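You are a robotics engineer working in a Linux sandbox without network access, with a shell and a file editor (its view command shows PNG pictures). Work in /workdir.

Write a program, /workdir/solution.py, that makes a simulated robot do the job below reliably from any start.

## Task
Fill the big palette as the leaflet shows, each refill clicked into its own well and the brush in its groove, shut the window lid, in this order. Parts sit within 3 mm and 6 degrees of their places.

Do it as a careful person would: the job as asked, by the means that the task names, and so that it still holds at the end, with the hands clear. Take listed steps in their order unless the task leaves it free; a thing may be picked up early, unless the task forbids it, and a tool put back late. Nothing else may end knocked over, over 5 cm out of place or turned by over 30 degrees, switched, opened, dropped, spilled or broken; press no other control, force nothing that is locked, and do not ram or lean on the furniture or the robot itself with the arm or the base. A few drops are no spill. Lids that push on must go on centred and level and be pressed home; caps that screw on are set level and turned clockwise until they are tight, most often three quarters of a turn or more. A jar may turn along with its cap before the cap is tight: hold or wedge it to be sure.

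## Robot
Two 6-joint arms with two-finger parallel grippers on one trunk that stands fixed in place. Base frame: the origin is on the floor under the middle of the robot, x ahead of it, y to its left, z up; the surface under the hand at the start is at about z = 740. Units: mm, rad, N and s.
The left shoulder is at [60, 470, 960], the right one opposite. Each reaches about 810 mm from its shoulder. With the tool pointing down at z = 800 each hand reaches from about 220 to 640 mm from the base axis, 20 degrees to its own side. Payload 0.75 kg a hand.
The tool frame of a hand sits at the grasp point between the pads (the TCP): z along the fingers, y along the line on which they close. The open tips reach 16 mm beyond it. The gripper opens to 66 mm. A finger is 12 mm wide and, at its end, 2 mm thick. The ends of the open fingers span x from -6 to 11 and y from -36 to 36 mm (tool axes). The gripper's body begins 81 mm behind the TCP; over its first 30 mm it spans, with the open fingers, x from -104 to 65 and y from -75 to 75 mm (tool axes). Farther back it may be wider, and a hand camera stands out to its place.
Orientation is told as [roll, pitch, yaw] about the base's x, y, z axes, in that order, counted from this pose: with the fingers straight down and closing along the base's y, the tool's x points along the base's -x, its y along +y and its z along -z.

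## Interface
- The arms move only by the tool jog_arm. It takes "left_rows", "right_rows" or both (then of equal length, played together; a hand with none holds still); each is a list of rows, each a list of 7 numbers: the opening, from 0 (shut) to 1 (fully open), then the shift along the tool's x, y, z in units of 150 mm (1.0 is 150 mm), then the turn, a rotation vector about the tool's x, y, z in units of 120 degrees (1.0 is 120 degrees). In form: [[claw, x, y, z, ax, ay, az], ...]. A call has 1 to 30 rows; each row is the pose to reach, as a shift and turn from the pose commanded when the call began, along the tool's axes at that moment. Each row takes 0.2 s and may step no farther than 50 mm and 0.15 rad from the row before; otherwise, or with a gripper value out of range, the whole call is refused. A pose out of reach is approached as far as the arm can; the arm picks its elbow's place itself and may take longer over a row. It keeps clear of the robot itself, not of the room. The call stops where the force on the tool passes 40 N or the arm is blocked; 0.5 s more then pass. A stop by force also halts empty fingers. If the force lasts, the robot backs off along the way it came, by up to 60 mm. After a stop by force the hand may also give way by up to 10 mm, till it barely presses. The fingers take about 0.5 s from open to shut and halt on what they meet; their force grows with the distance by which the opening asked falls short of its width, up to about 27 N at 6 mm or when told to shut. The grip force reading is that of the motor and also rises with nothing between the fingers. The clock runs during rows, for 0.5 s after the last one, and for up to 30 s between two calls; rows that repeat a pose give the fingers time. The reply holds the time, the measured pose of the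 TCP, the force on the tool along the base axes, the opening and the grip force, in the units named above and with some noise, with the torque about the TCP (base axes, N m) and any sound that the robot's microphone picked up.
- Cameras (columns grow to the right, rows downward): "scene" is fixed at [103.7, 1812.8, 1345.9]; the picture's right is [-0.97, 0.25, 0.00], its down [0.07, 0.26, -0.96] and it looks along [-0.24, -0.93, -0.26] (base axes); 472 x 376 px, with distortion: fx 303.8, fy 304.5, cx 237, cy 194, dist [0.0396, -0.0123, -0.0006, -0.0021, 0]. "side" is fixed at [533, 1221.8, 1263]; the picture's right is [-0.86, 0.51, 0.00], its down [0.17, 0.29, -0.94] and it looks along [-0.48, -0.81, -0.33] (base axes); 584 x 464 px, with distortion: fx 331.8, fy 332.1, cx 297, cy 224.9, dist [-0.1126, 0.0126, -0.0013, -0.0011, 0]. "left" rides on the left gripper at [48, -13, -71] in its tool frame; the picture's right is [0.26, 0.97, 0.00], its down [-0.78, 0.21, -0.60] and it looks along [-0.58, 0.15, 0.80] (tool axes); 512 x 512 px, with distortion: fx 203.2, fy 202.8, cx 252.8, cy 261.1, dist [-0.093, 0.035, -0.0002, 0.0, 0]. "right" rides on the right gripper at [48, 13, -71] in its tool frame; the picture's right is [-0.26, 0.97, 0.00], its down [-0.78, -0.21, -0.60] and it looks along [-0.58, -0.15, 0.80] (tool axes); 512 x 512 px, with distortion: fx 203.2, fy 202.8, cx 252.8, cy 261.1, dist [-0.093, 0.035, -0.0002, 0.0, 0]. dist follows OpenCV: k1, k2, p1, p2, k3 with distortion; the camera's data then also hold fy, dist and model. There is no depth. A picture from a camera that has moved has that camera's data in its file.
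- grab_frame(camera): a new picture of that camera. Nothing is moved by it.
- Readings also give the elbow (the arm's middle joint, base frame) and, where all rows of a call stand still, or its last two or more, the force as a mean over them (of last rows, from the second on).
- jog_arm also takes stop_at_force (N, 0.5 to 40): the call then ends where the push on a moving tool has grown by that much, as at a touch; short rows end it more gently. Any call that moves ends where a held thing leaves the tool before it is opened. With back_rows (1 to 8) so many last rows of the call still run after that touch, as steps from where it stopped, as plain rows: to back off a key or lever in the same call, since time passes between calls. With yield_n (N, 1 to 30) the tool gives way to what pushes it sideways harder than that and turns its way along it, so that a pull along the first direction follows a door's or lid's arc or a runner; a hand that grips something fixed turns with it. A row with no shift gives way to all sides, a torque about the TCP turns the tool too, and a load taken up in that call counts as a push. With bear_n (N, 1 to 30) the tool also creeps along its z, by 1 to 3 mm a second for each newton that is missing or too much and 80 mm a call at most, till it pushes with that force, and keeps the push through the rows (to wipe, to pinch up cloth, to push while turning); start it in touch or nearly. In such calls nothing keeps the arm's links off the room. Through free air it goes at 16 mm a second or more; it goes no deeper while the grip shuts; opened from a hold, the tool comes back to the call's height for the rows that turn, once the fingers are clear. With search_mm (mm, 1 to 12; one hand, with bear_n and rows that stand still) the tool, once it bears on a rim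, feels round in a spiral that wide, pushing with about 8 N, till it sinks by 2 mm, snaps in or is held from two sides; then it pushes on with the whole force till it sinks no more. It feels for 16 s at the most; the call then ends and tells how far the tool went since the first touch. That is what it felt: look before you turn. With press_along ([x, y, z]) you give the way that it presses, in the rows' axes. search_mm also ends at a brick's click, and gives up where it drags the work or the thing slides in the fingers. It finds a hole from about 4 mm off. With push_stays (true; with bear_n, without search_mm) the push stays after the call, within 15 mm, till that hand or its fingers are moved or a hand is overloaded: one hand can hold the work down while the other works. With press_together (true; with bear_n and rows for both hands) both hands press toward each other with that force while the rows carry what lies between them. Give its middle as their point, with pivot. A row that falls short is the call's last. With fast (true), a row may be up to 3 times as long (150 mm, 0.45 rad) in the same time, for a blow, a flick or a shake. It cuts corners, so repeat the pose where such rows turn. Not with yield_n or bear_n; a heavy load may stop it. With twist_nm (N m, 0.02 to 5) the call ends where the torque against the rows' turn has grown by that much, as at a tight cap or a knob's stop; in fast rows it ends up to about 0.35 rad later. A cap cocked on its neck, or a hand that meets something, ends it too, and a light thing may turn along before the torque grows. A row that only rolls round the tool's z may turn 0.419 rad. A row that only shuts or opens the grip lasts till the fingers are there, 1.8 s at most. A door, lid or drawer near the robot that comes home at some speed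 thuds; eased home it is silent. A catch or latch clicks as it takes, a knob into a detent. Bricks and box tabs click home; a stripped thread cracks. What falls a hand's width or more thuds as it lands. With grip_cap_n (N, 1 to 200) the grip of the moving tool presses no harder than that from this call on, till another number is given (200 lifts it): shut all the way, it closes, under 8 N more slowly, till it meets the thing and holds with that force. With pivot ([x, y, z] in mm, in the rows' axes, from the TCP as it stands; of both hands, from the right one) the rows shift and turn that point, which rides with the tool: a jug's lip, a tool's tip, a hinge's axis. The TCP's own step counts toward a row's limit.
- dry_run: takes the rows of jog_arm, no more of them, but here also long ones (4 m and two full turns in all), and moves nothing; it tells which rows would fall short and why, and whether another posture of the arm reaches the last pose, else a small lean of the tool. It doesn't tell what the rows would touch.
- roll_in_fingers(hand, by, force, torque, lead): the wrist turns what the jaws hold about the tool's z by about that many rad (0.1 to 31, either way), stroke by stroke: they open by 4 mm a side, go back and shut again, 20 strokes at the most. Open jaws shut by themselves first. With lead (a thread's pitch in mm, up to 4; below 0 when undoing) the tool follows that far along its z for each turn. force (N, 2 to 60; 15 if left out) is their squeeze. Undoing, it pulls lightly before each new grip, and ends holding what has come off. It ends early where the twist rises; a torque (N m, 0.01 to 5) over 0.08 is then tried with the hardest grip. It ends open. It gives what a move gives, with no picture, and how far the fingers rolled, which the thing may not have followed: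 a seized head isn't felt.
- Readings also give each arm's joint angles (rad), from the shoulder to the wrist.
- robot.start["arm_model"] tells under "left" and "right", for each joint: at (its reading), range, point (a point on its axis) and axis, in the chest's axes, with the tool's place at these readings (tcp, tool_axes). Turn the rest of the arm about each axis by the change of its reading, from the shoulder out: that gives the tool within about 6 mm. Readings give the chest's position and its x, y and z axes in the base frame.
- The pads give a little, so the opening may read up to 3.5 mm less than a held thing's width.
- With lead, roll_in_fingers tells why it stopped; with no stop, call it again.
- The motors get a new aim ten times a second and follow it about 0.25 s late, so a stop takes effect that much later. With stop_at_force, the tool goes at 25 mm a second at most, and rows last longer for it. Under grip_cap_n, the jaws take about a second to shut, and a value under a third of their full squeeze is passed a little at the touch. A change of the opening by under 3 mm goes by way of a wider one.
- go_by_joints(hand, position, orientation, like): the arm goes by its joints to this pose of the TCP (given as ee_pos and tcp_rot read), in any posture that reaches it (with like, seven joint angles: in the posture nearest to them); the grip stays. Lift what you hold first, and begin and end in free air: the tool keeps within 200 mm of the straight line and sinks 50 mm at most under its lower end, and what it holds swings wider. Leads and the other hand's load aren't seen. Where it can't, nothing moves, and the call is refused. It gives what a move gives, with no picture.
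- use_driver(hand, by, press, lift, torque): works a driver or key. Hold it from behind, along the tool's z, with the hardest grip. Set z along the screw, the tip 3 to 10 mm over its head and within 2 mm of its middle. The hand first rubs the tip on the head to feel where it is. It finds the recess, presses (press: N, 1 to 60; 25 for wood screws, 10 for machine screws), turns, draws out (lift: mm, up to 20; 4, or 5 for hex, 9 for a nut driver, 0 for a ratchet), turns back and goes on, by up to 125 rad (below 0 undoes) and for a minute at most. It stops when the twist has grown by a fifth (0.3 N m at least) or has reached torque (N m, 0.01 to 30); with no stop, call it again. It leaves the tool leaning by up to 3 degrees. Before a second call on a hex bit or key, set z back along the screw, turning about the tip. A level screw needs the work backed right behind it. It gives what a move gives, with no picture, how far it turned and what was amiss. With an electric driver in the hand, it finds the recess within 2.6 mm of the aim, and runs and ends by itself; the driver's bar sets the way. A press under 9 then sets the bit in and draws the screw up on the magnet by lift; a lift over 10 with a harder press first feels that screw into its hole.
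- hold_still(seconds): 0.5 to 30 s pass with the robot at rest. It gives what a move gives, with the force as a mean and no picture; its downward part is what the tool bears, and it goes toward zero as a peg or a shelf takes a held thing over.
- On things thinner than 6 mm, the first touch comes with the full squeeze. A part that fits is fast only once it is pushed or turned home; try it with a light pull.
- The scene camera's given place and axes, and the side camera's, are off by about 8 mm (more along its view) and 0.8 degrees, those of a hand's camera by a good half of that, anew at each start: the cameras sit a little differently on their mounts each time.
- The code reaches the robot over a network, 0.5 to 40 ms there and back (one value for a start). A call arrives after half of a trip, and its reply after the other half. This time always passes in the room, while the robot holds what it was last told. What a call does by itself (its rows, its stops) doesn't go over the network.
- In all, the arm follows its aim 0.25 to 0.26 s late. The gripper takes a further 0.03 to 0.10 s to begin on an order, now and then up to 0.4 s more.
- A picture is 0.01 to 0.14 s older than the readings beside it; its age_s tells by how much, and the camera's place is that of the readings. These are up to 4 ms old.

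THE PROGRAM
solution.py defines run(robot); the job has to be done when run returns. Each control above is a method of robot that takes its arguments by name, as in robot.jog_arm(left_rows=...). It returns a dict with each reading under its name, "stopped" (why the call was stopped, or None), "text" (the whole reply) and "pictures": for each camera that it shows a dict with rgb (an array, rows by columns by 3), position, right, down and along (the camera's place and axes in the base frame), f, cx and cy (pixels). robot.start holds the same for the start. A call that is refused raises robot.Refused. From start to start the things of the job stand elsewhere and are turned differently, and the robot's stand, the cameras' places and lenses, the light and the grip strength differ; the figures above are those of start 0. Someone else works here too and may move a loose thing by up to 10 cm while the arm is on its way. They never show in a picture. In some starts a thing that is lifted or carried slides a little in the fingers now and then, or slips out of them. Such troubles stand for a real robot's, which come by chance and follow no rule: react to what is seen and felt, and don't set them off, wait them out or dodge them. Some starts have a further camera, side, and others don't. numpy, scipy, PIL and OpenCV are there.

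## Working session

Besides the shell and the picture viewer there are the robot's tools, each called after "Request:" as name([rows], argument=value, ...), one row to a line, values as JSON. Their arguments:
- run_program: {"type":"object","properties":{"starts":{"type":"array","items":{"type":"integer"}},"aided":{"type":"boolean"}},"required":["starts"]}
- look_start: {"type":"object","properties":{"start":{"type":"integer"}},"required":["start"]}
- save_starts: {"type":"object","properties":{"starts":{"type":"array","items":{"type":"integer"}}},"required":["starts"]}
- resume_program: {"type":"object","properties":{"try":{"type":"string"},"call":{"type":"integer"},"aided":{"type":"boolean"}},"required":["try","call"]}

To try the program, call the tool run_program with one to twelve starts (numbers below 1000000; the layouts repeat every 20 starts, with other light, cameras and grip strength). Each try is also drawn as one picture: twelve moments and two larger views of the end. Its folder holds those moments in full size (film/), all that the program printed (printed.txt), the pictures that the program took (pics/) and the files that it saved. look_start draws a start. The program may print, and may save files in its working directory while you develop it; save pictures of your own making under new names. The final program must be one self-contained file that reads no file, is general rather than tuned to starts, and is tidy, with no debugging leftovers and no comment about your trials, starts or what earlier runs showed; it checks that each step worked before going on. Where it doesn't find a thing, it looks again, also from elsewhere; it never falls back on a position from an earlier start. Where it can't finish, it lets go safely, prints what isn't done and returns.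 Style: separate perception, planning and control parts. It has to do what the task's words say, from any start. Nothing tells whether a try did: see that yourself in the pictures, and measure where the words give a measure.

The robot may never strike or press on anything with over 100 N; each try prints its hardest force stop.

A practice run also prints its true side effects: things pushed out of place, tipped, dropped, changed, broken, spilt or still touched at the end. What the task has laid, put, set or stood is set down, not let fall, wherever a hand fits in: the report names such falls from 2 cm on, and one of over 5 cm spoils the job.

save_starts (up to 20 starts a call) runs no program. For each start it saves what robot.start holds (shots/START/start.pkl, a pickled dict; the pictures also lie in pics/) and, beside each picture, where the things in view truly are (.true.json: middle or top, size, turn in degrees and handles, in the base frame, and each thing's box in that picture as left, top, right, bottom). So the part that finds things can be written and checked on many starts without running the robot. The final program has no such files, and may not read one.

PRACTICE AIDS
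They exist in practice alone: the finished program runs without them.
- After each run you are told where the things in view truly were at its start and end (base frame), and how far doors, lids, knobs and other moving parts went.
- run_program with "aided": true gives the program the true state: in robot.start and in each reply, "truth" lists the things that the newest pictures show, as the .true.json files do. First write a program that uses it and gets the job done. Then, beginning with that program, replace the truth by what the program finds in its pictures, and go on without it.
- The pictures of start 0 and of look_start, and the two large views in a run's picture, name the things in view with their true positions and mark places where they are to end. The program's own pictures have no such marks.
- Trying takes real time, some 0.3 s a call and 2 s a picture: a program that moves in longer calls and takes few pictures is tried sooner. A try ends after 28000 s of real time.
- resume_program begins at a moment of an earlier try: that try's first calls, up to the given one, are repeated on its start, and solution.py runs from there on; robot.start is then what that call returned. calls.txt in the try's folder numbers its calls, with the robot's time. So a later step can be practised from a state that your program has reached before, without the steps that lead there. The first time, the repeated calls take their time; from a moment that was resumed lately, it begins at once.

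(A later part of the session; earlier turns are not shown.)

View /workdir/v/m0.png

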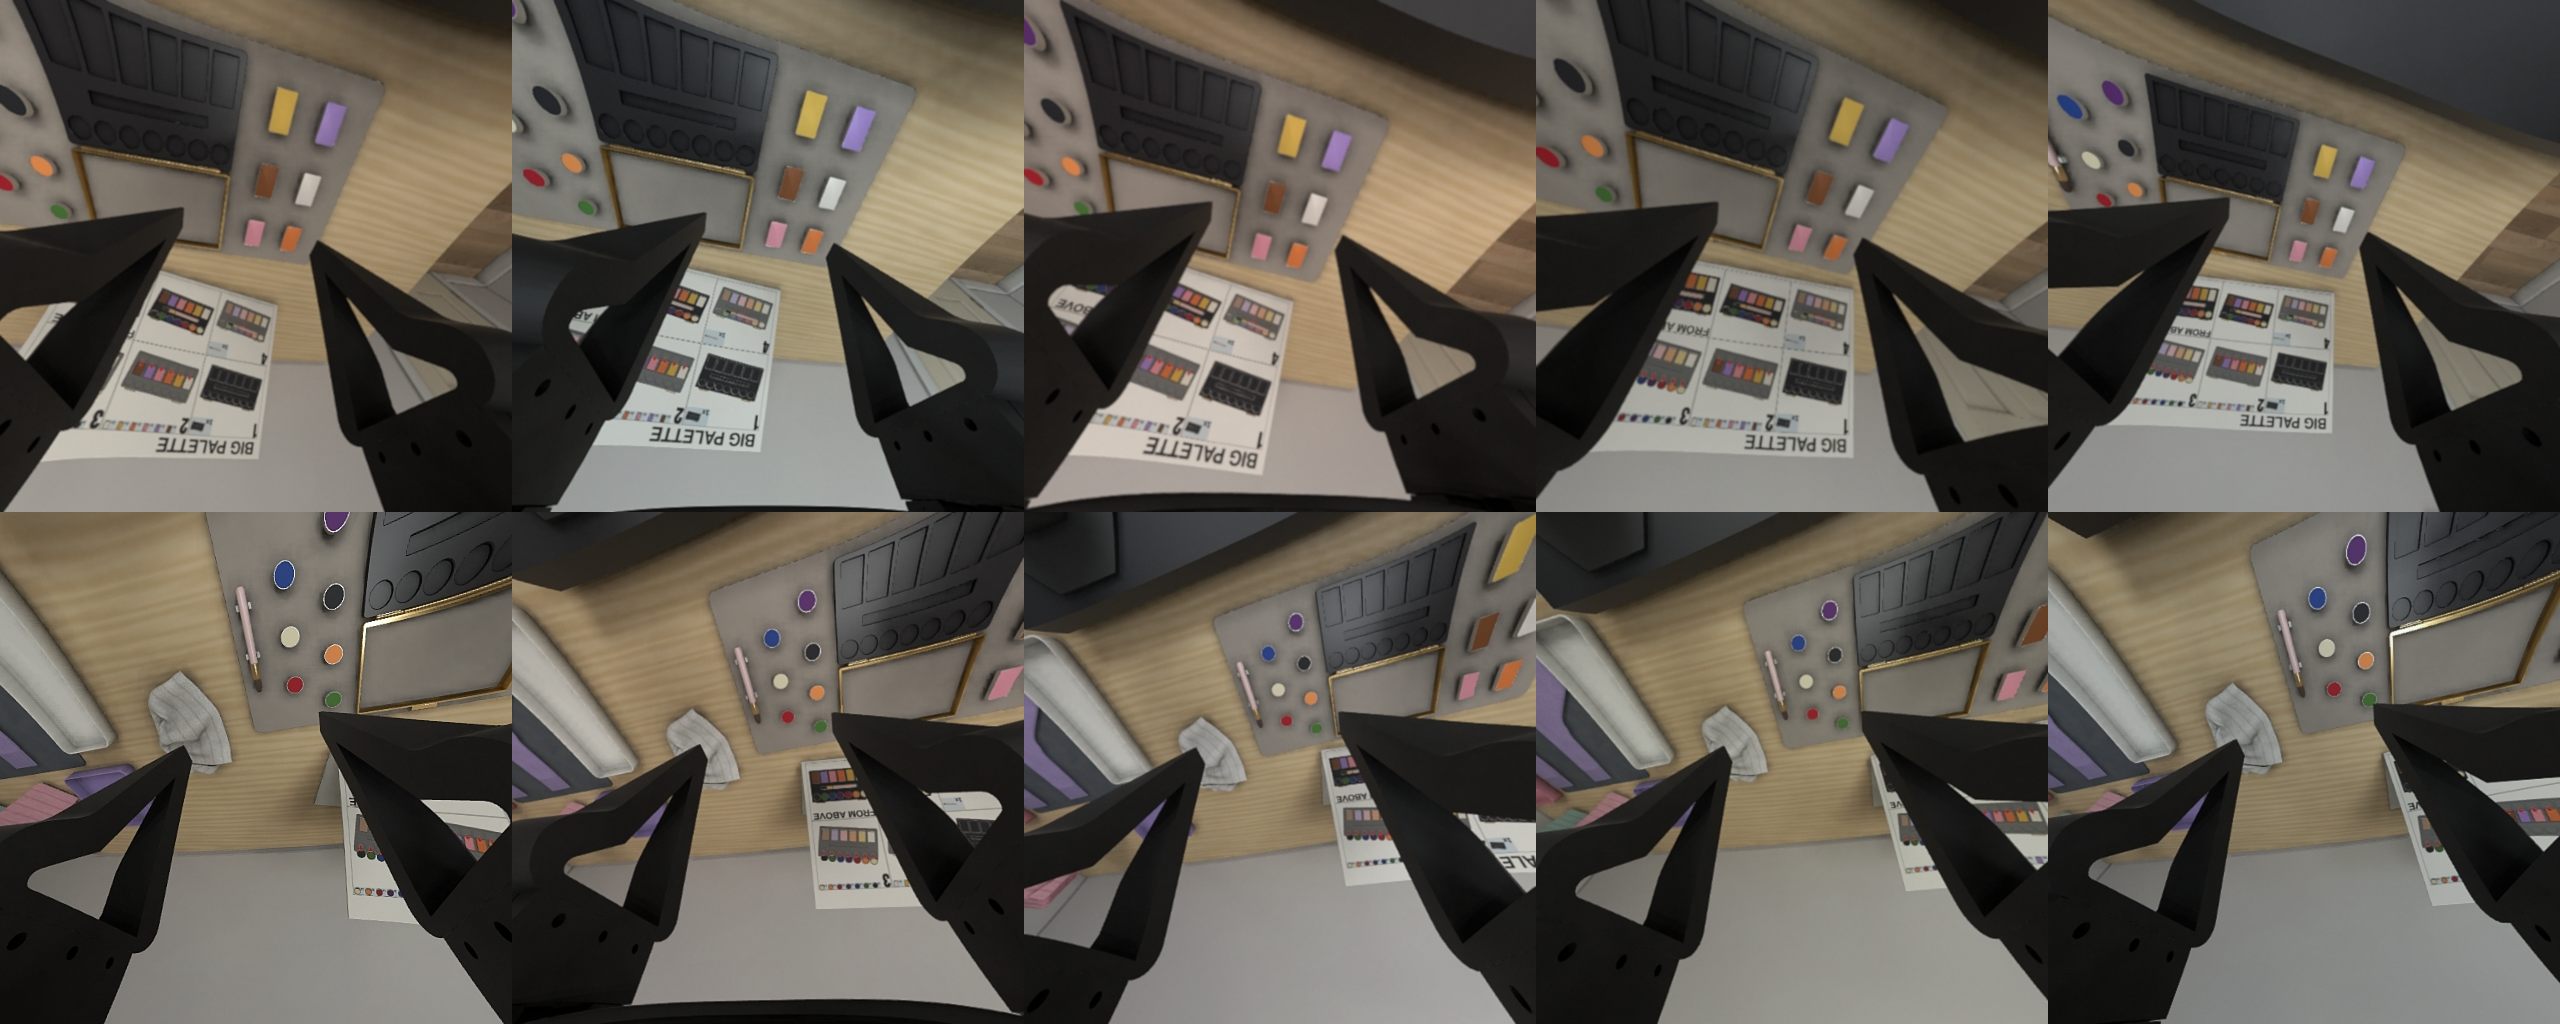

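View /workdir/v/m1.png

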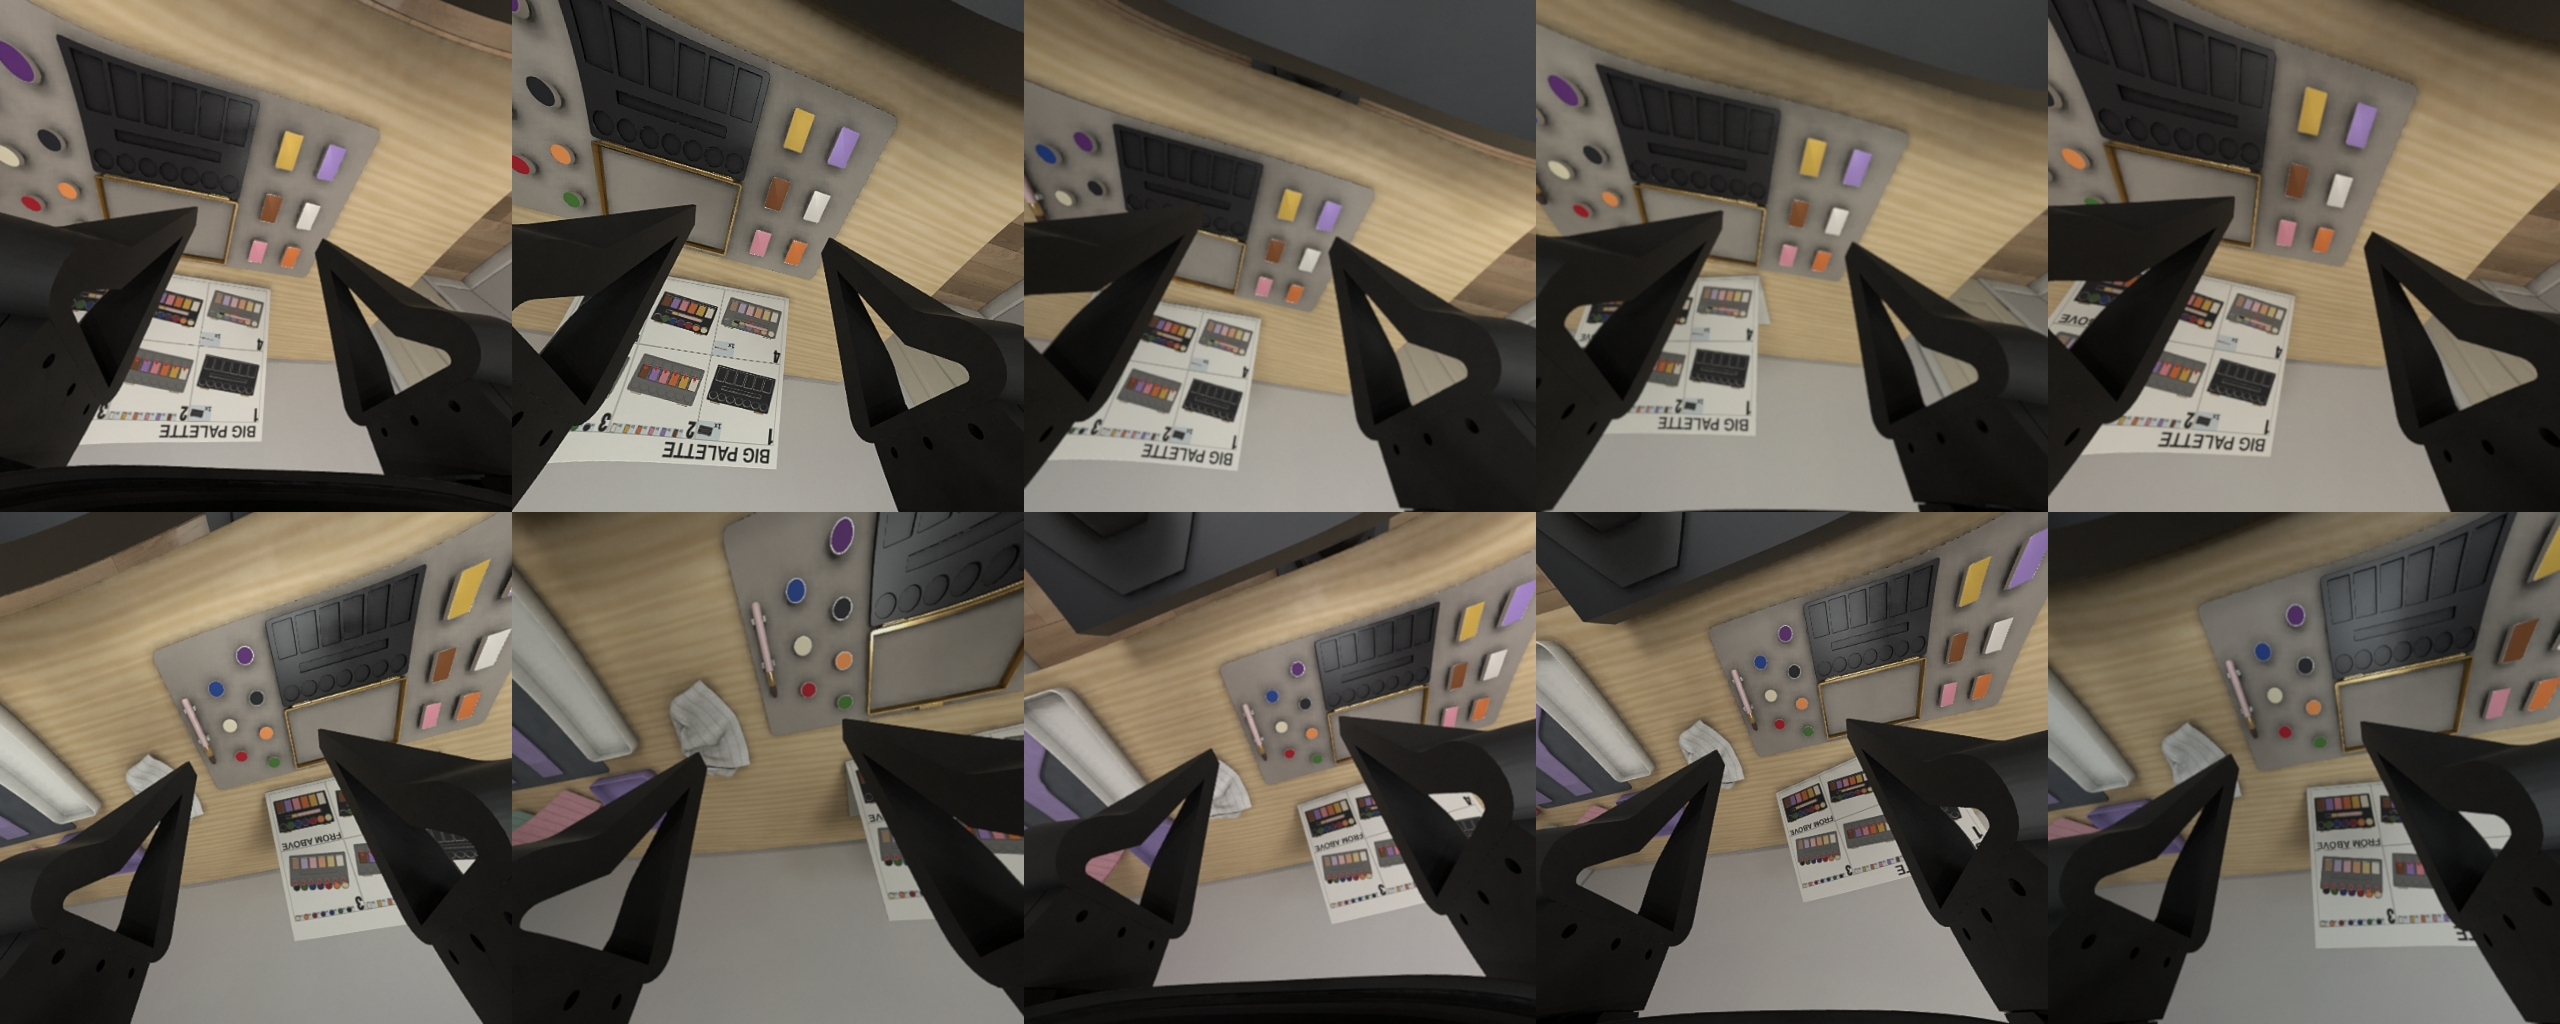

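Request:
look_start(start=13)

```text
t: 0.0
left_ee_pos: [344.7, 73.6, 1000.8]
left_tcp_rot: [0.019, 0.014, -0.005]
left_wrist_force: [-0.6, -0.7, 0.9]
left_ft_torque: [-0.02, 0.0, 0.02]
left_grip_width: 66.1
left_grasp_force: 0.1
left_joint angles: [0.948, 0.485, 0.0, 1.075, 0.002, 1.606, 0.941]
left_elbow: [175.1, 312.9, 1195.9]
right_ee_pos: [431.8, -346.4, 1036.8]
right_tcp_rot: [-0.007, 0.019, 0.002]
right_wrist_force: [0.2, 0.4, 0.2]
right_ft_torque: [0.0, 0.0, 0.0]
right_grip_width: 66.0
right_grasp_force: 0.1
right_joint angles: [0.321, 0.124, 0.0, 1.492, 0.0, 1.546, 0.318]
right_elbow: [148.0, -439.9, 1249.8]
chest position: [-0.1, -0.1, 960.0]
chest axes: [[1.0, 0.0, 0.0], [0.0, 1.0, 0.0], [0.0, 0.0, 1.0]]
pictures: runs/002_start13/pics/000_scene.png, runs/002_start13/pics/000_right.png, runs/002_start13/pics/000_left.png, runs/002_start13/pics/000_side.png
```

View /workdir/v/m2.png

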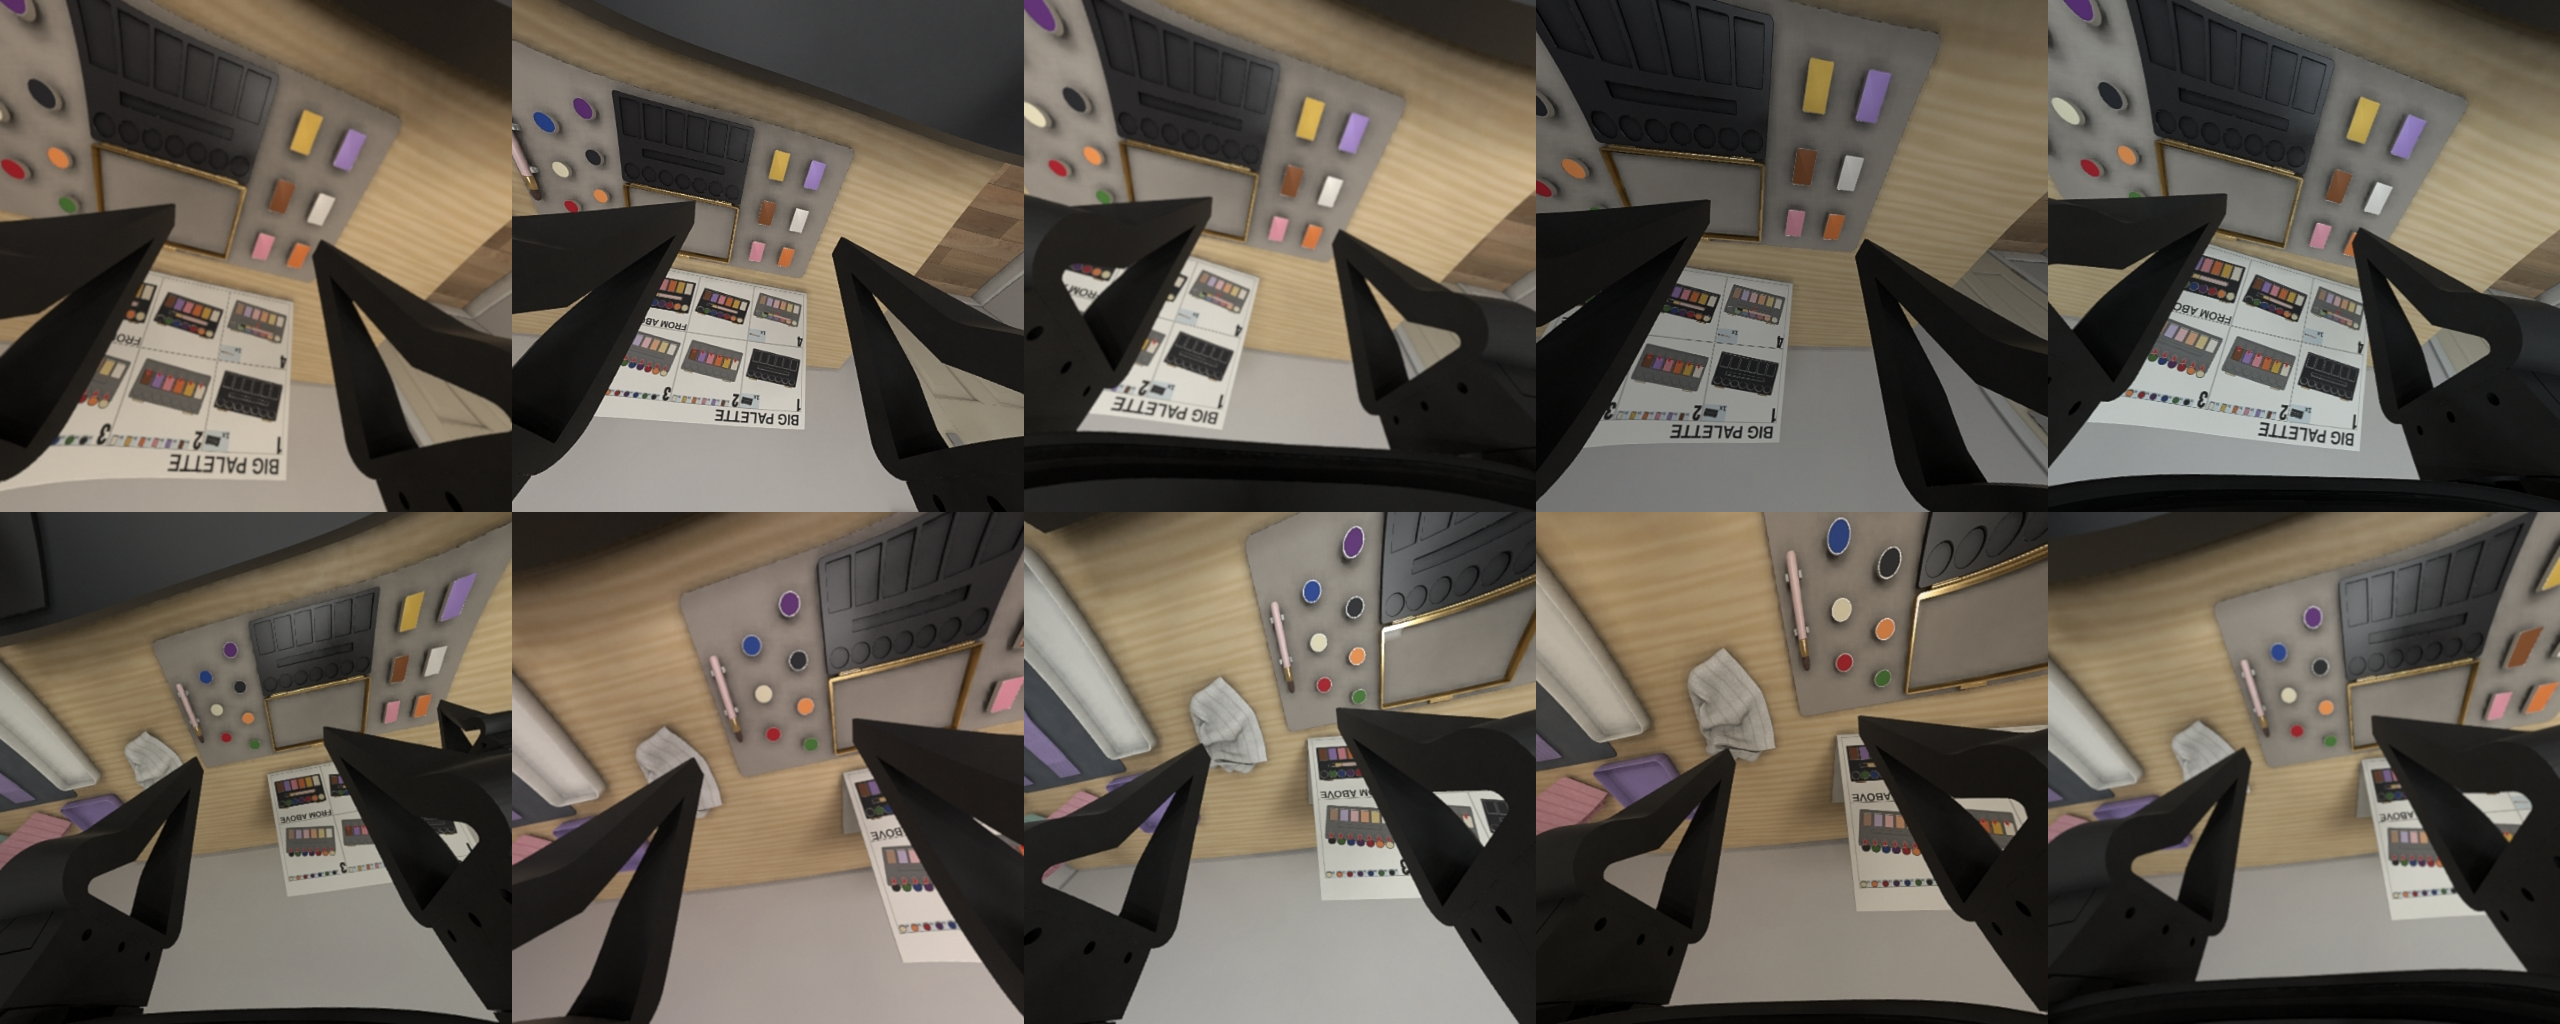

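```bash
cd /workdir; python3 -c "
import json,glob,pickle
import numpy as np
np.set_printoptions(precision=3,suppress=True,linewidth=200)
from scipy.spatial.transform import Rotation as R
for s in range(20):
    d=pickle.load(open(f'shots/{s}/start.pkl','rb'))
    for h in ('left','right'):
        p=d['pictures'][h]
        Rt=R.from_euler('xyz',d[h+'_tcp_rot']).as_matrix()@np.diag([-1,1,-1])
        print(s,h,Rt.T@(p['position']-np.array(d[h+'_ee_pos'])),Rt.T@p['right'],Rt.T@p['along'],p['f'],p['fy'],p['cx'],p['cy'],p['dist'],d[h+'_grip_width'])
T={}
for f in glob.glob(f'shots/13/pics/*.true.json'):
    for t in json.load(open(f))['things']: T[t['name']]=t
for t in T.values(): print(t)
"
```

```text
0 left [ 47.553 -12.793 -70.997] [0.257 0.966 0.001] [-0.576  0.153  0.803] 203.2 202.8 252.8 261.1 [-0.093  0.035 -0.     0.     0.   ] 66.1
0 right [ 47.548  14.498 -70.659] [-0.255  0.967  0.   ] [-0.577 -0.152  0.802] 203.2 202.8 252.8 261.1 [-0.093  0.035 -0.     0.     0.   ] 66.2
1 left [ 47.635 -12.643 -70.728] [0.257 0.966 0.001] [-0.577  0.153  0.802] 203.2 202.8 252.8 261.1 [-0.093  0.035 -0.     0.     0.   ] 66.2
1 right [ 48.447  13.76  -70.566] [-0.255  0.967 -0.001] [-0.577 -0.151  0.802] 203.2 202.8 252.8 261.1 [-0.093  0.035 -0.     0.     0.   ] 66.2
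2 left [ 47.196 -13.25  -71.06 ] [ 0.256  0.967 -0.001] [-0.575  0.153  0.804] 203.2 202.8 252.8 261.1 [-0.093  0.035 -0.     0.     0.   ] 65.9
2 right [ 46.848  14.161 -70.711] [-0.255  0.967  0.   ] [-0.576 -0.152  0.803] 203.2 202.8 252.8 261.1 [-0.093  0.035 -0.     0.     0.   ] 65.9
3 left [ 48.087 -11.846 -71.092] [ 0.254  0.967 -0.   ] [-0.577  0.152  0.803] 203.2 202.8 252.8 261.1 [-0.093  0.035 -0.     0.     0.   ] 66.0
3 right [ 49.876  12.675 -70.452] [-0.257  0.966 -0.001] [-0.577 -0.153  0.802] 203.2 202.8 252.8 261.1 [-0.093  0.035 -0.     0.     0.   ] 66.0
4 left [ 48.078 -13.392 -70.895] [ 0.256  0.967 -0.001] [-0.577  0.154  0.802] 203.2 202.8 252.8 261.1 [-0.093  0.035 -0.     0.     0.   ] 65.9
4 right [ 46.399  12.027 -70.592] [-0.257  0.966 -0.001] [-0.576 -0.152  0.803] 203.2 202.8 252.8 261.1 [-0.093  0.035 -0.     0.     0.   ] 66.1
5 left [ 48.623 -13.092 -70.988] [ 0.255  0.967 -0.001] [-0.578  0.153  0.801] 203.2 202.8 252.8 261.1 [-0.093  0.035 -0.     0.     0.   ] 66.0
5 right [ 47.81   10.806 -70.602] [-0.258  0.966 -0.001] [-0.578 -0.153  0.801] 203.2 202.8 252.8 261.1 [-0.093  0.035 -0.     0.     0.   ] 65.7
6 left [ 47.404 -12.615 -71.268] [ 0.257  0.966 -0.001] [-0.576  0.154  0.803] 203.2 202.8 252.8 261.1 [-0.093  0.035 -0.     0.     0.   ] 66.0
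6 right [ 48.975  14.802 -70.583] [-0.256  0.967  0.001] [-0.575 -0.153  0.804] 203.2 202.8 252.8 261.1 [-0.093  0.035 -0.     0.     0.   ] 65.9
7 left [ 48.536 -13.307 -71.143] [0.255 0.967 0.001] [-0.576  0.151  0.803] 203.2 202.8 252.8 261.1 [-0.093  0.035 -0.     0.     0.   ] 65.9
7 right [ 47.085  11.05  -70.927] [-0.255  0.967 -0.   ] [-0.576 -0.152  0.803] 203.2 202.8 252.8 261.1 [-0.093  0.035 -0.     0.     0.   ] 65.8
8 left [ 47.684 -12.102 -70.877] [ 0.255  0.967 -0.   ] [-0.576  0.152  0.803] 203.2 202.8 252.8 261.1 [-0.093  0.035 -0.     0.     0.   ] 66.0
8 right [ 49.322  13.941 -70.763] [-0.257  0.966 -0.001] [-0.576 -0.152  0.803] 203.2 202.8 252.8 261.1 [-0.093  0.035 -0.     0.     0.   ] 65.7
9 left [ 47.814 -12.462 -71.167] [0.255 0.967 0.001] [-0.575  0.151  0.804] 203.2 202.8 252.8 261.1 [-0.093  0.035 -0.     0.     0.   ] 65.9
9 right [ 48.869  14.008 -70.33 ] [-0.257  0.966  0.   ] [-0.576 -0.154  0.803] 203.2 202.8 252.8 261.1 [-0.093  0.035 -0.     0.     0.   ] 65.8
10 left [ 48.763 -13.054 -70.819] [0.257 0.967 0.001] [-0.577  0.153  0.802] 203.2 202.8 252.8 261.1 [-0.093  0.035 -0.     0.     0.   ] 65.7
10 right [ 47.822  10.67  -70.311] [-0.255  0.967 -0.   ] [-0.577 -0.152  0.803] 203.2 202.8 252.8 261.1 [-0.093  0.035 -0.     0.     0.   ] 66.0
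11 left [ 48.783 -12.594 -70.972] [ 0.255  0.967 -0.   ] [-0.577  0.152  0.802] 203.2 202.8 252.8 261.1 [-0.093  0.035 -0.     0.     0.   ] 66.0
11 right [ 48.373  11.589 -70.679] [-0.256  0.967 -0.001] [-0.578 -0.152  0.802] 203.2 202.8 252.8 261.1 [-0.093  0.035 -0.     0.     0.   ] 65.8
12 left [ 47.594 -12.644 -70.787] [0.258 0.966 0.002] [-0.575  0.152  0.804] 203.2 202.8 252.8 261.1 [-0.093  0.035 -0.     0.     0.   ] 66.2
12 right [ 48.28   13.999 -70.789] [-0.254  0.967  0.002] [-0.575 -0.152  0.804] 203.2 202.8 252.8 261.1 [-0.093  0.035 -0.     0.     0.   ] 65.9
13 left [ 47.833 -11.784 -71.174] [0.256 0.967 0.001] [-0.576  0.152  0.803] 203.2 202.8 252.8 261.1 [-0.093  0.035 -0.     0.     0.   ] 66.1
13 right [ 49.621  13.902 -70.669] [-0.256  0.967  0.001] [-0.576 -0.153  0.803] 203.2 202.8 252.8 261.1 [-0.093  0.035 -0.     0.     0.   ] 66.0
14 left [ 48.784 -13.088 -71.281] [ 0.256  0.967 -0.001] [-0.577  0.153  0.802] 203.2 202.8 252.8 261.1 [-0.093  0.035 -0.     0.     0.   ] 65.8
14 right [ 46.987  11.535 -70.801] [-0.256  0.967  0.   ] [-0.578 -0.153  0.802] 203.2 202.8 252.8 261.1 [-0.093  0.035 -0.     0.     0.   ] 66.0
15 left [ 48.998 -12.448 -70.998] [0.255 0.967 0.   ] [-0.577  0.152  0.803] 203.2 202.8 252.8 261.1 [-0.093  0.035 -0.     0.     0.   ] 65.9
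15 right [ 48.43   10.608 -70.31 ] [-0.255  0.967 -0.   ] [-0.577 -0.152  0.802] 203.2 202.8 252.8 261.1 [-0.093  0.035 -0.     0.     0.   ] 65.9
16 left [ 48.537 -13.051 -71.008] [ 0.255  0.967 -0.   ] [-0.576  0.152  0.803] 203.2 202.8 252.8 261.1 [-0.093  0.035 -0.     0.     0.   ] 66.0
16 right [ 47.918  11.561 -70.309] [-0.256  0.967  0.001] [-0.577 -0.154  0.802] 203.2 202.8 252.8 261.1 [-0.093  0.035 -0.     0.     0.   ] 66.2
17 left [ 48.629 -11.992 -70.967] [ 0.256  0.967 -0.001] [-0.578  0.154  0.802] 203.2 202.8 252.8 261.1 [-0.093  0.035 -0.     0.     0.   ] 65.9
17 right [ 49.21   11.79  -70.643] [-0.256  0.967 -0.   ] [-0.577 -0.152  0.802] 203.2 202.8 252.8 261.1 [-0.093  0.035 -0.     0.     0.   ] 66.3
18 left [ 47.844 -12.081 -71.053] [0.257 0.966 0.   ] [-0.577  0.154  0.802] 203.2 202.8 252.8 261.1 [-0.093  0.035 -0.     0.     0.   ] 65.6
18 right [ 49.991  13.201 -70.573] [-0.256  0.967  0.001] [-0.578 -0.154  0.801] 203.2 202.8 252.8 261.1 [-0.093  0.035 -0.     0.     0.   ] 66.1
19 left [ 47.45  -13.003 -70.818] [0.257 0.966 0.001] [-0.575  0.152  0.804] 203.2 202.8 252.8 261.1 [-0.093  0.035 -0.     0.     0.   ] 66.1
19 right [ 47.802  14.148 -70.519] [-0.256  0.967  0.003] [-0.576 -0.155  0.803] 203.2 202.8 252.8 261.1 [-0.093  0.035 -0.     0.     0.   ] 65.7
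{'name': 'pink eye brush', 'centre': [375.0, -330.0, 761.0], 'size': [140.0, 12.0, 12.0], 'yaw': 0.0, 'tilt': 0, 'foot_top_z': [755.0, 767.0]}
{'name': 'pearl highlighter refill', 'centre': [375.0, 172.0, 759.0], 'size': [28.0, 49.0, 8.0], 'yaw': -90.0, 'tilt': 0, 'foot_top_z': [755.0, 763.0], 'box': [299, 154, 329, 191]}
{'name': 'gold highlighter refill', 'centre': [285.0, 105.0, 759.0], 'size': [28.0, 49.0, 8.0], 'yaw': -90.0, 'tilt': 0, 'foot_top_z': [755.0, 763.0], 'box': [265, 56, 300, 115]}
{'name': 'copper highlighter refill', 'centre': [465.0, 172.0, 759.0], 'size': [28.0, 49.0, 8.0], 'yaw': -90.0, 'tilt': 0, 'foot_top_z': [755.0, 763.0], 'box': [286, 212, 310, 240]}
{'name': 'rose highlighter refill', 'centre': [465.0, 105.0, 759.0], 'size': [28.0, 49.0, 8.0], 'yaw': -90.0, 'tilt': 0, 'foot_top_z': [755.0, 763.0], 'box': [249, 208, 270, 237]}
{'name': 'lilac highlighter refill', 'centre': [285.0, 172.0, 759.0], 'size': [28.0, 49.0, 8.0], 'yaw': -90.0, 'tilt': 0, 'foot_top_z': [755.0, 763.0], 'box': [317, 68, 357, 124]}
{'name': 'bronze highlighter refill', 'centre': [375.0, 105.0, 759.0], 'size': [28.0, 49.0, 8.0], 'yaw': -90.0, 'tilt': 0, 'foot_top_z': [755.0, 763.0], 'box': [255, 147, 282, 186]}
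{'name': 'ivory eyeshadow refill', 'centre': [375.0, -272.0, 759.0], 'size': [26.0, 26.0, 8.0], 'yaw': 90.0, 'tilt': 0, 'foot_top_z': [755.0, 763.0], 'box': [-28, 128, -22, 140]}
{'name': 'peach eyeshadow refill', 'centre': [409.0, -212.0, 759.0], 'size': [26.0, 26.0, 8.0], 'yaw': 90.0, 'tilt': 0, 'foot_top_z': [755.0, 763.0], 'box': [24, 157, 53, 179]}
{'name': 'cherry eyeshadow refill', 'centre': [443.0, -272.0, 759.0], 'size': [26.0, 26.0, 8.0], 'yaw': 90.0, 'tilt': 0, 'foot_top_z': [755.0, 763.0], 'box': [-11, 177, 22, 197]}
{'name': 'navy eyeshadow refill', 'centre': [307.0, -272.0, 759.0], 'size': [26.0, 26.0, 8.0], 'yaw': 90.0, 'tilt': 0, 'foot_top_z': [755.0, 763.0]}
{'name': 'moss eyeshadow refill', 'centre': [477.0, -212.0, 759.0], 'size': [26.0, 26.0, 8.0], 'yaw': 90.0, 'tilt': 0, 'foot_top_z': [755.0, 763.0], 'box': [53, 205, 70, 210]}
{'name': 'charcoal eyeshadow refill', 'centre': [341.0, -212.0, 759.0], 'size': [26.0, 26.0, 8.0], 'yaw': 90.0, 'tilt': 0, 'foot_top_z': [755.0, 763.0], 'box': [-32, 80, 19, 118]}
{'name': 'window lid', 'centre': [445.0, -60.0, 750.0], 'handles': [[516.0, -60.0, 758.0]], 'moves': 'turns', 'axis': [0.0, 1.0, 0.0], 'pivot': [375.0, -60.0, 758.0], 'now': 180.0, 'shut_open': [0.0, 180.0], 'box': [62, 142, 229, 243]}
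{'name': 'big refill palette', 'centre': [307.0, -60.0, 754.0], 'size': [222.0, 139.0, 12.0], 'yaw': -90.0, 'tilt': 0, 'foot_top_z': [748.0, 760.0], 'box': [-67, -70, 237, 164]}
{'name': 'beige work board', 'centre': [375.0, -60.0, 750.0], 'size': [590.0, 300.0, 20.0], 'yaw': -90.0, 'tilt': 0, 'foot_top_z': [740.0, 760.0], 'box': [-85, -76, 411, 253]}
```

View /workdir/runs/002_start13/pics/000_left.png

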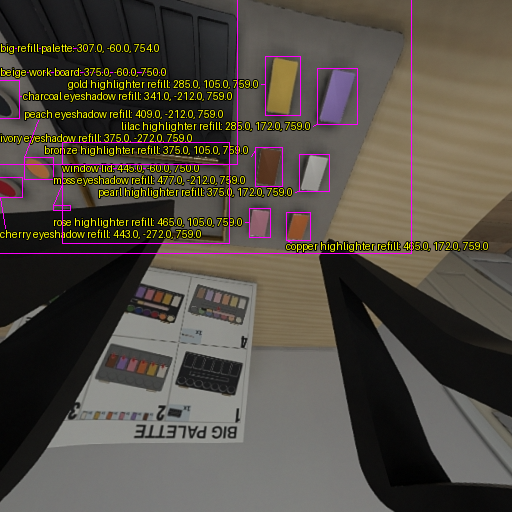

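```bash
cd /workdir; python3 -c "
import cv2,numpy as np
a=cv2.imread('shots/13/pics/000_left.png');b=cv2.imread('shots/13/pics/000_right.png')
cv2.imwrite('v/a.png',cv2.resize(np.hstack([a[:300],b[:300]]),None,fx=2,fy=2,interpolation=cv2.INTER_CUBIC))
a=cv2.imread('shots/6/pics/000_left.png')[270:480,40:300][::-1,::-1]
b=cv2.imread('shots/6/pics/000_side.png')[130:340,0:260]
cv2.imwrite('v/b.png',cv2.resize(np.hstack([a,b]),None,fx=3.8,fy=3.8,interpolation=cv2.INTER_CUBIC))
"
```

```text
(no output)
```

View /workdir/v/a.png

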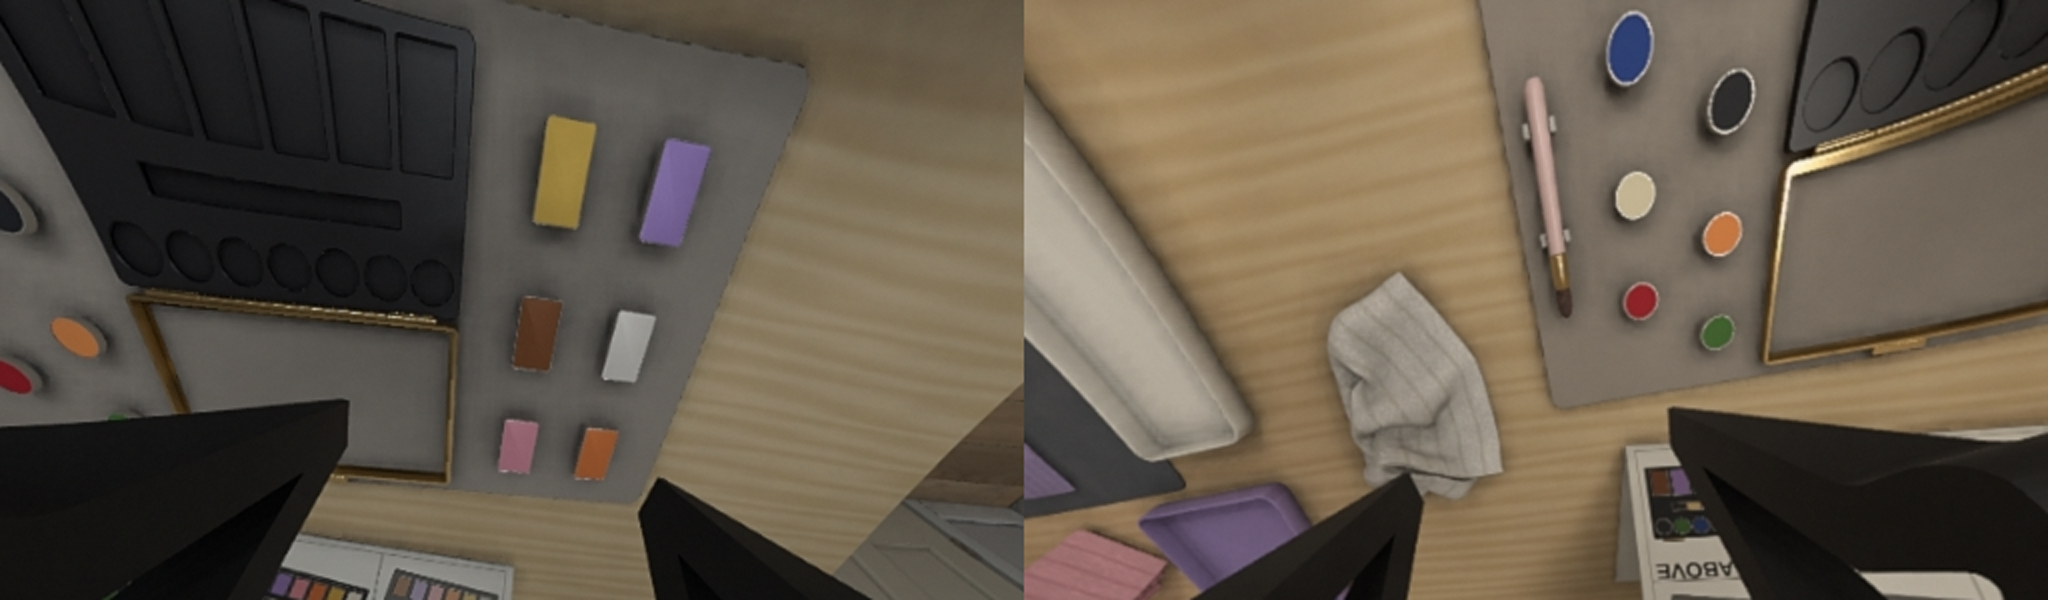

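View /workdir/v/b.png

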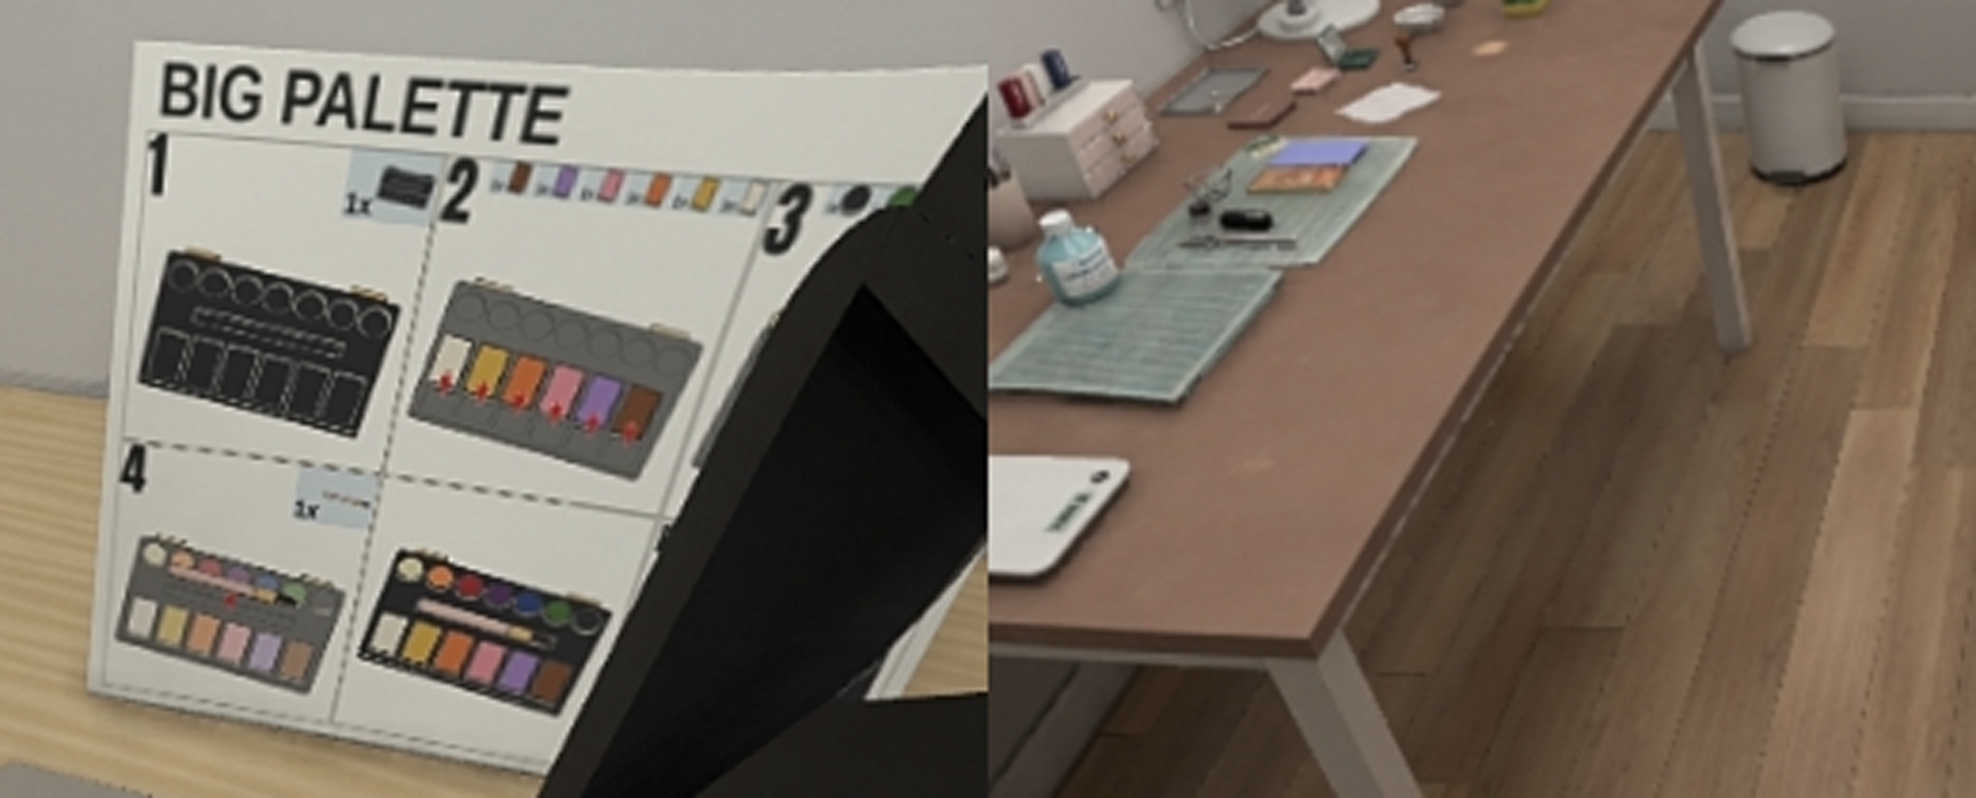

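```bash
mkdir -p /workdir/dev; cd /workdir; cat > dev/base.py <<'EOF'
import numpy as np, pickle, time
from scipy.spatial.transform import Rotation as Rot
np.set_printoptions(precision=2, suppress=True, linewidth=200)
FLIP=np.diag([-1.,1,-1])
def toolR(rpy): return Rot.from_euler('xyz',rpy).as_matrix()@FLIP
def down(yaw,tilt=0):
    return toolR([0,0,np.radians(yaw)])@Rot.from_rotvec([0,-np.radians(tilt),0]).as_matrix()
LOG=[]
class Arm:
    def __init__(s,robot,h):
        s.r=robot;s.h=h;s.last=robot.start;s.claw=min(1,robot.start[h+'_grip_width']/66)
        s.cp,s.cR=s.pose()
    def pose(s,d=None):
        d=d or s.last
        return np.array(d[s.h+'_ee_pos']),toolR(d[s.h+'_tcp_rot'])
    def jog(s,rows,**k):
        t=time.time()
        d=s.r.jog_arm(**{s.h+'_rows':[list(map(float,r)) for r in rows]},**k)
        s.last=d
        LOG.append(('jog',s.h,rows,k,{a:b for a,b in d.items() if a!='pictures'},s.cp.copy(),s.cR.copy()))
        return d
    def goto(s,p,R=None,claw=None,step=25,hold=0,**k):
        R=s.cR if R is None else R
        if claw is not None: s.claw=claw
        dp=s.cR.T@(np.array(p,float)-s.cp); dr=Rot.from_matrix(s.cR.T@R).as_rotvec()
        n=int(max(1,np.ceil(np.linalg.norm(dp)/step),np.ceil(np.linalg.norm(dr)/0.12)))
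        rows=[[s.claw,*(dp*i/n/150),*(dr*i/n/np.radians(120))] for i in range(1,n+1)]
        rows+= [rows[-1]]*hold
        s.cp=np.array(p,float);s.cR=R
        d=s.jog(rows,**k)
        mp,mR=s.pose()
        print(s.h,'t',d['t'],'cmd',s.cp,'err',mp-s.cp,np.degrees(Rot.from_matrix(mR@s.cR.T).as_rotvec()),'F',d[s.h+'_wrist_force'],'w',d[s.h+'_grip_width'],d[s.h+'_grasp_force'],d['stopped'],list(d.get('pictures',{})))
        return d
    def snap(s,tag='',cam=None):
        d=s.r.grab_frame(camera=cam or s.h)
        LOG.append(('pic',cam or s.h,tag,d,s.last))
        return d
def save(): pickle.dump(LOG,open('log.pkl','wb'))
EOF
cat > dev/e1.py <<'EOF'
def run(robot):
    R=Arm(robot,'right');L=Arm(robot,'left')
    d=L.goto([300,250,950],down(-90)); print(d['text'])
    for p,yaw,tilt in [([330,-200,900],0,0),([330,-60,880],0,0),([300,-60,830],0,0),([300,-60,880],0,-25),([430,-60,850],0,0),([300,-100,850],90,0),([300,-60,800],90,0),([290,-130,790],90,0),([355,-130,790],90,0),([470,-130,810],90,0),([375,-240,810],90,0),([375,-330,810],0,0),([375,-330,800],90,0)]:
        R.goto(p,down(yaw,tilt)); d=R.snap('view')
    print(d.keys(), d['text'])
    R.goto([375,-300,900],down(90))
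    for c in (1,0.75,0.4,0.18,0):
        R.goto(R.cp,claw=c,hold=3); R.snap('claw')
    for p,yaw,tilt in [([330,130,850],-90,0),([375,130,800],-90,0),([280,30,820],-90,0)]:
        L.goto(p,down(yaw,tilt)); d=L.snap('view')
    L.goto([375,-20,900],down(-90,25)); 
    R.goto([375,-170,890],down(90)); L.snap('other')
    R.goto([375,-170,890],down(0)); L.snap('other')
    R.goto([375,-170,890],down(0),claw=1,hold=3); L.snap('other')
    save()
EOF
cat dev/base.py dev/e1.py > solution.py
```

```text
(no output)
```

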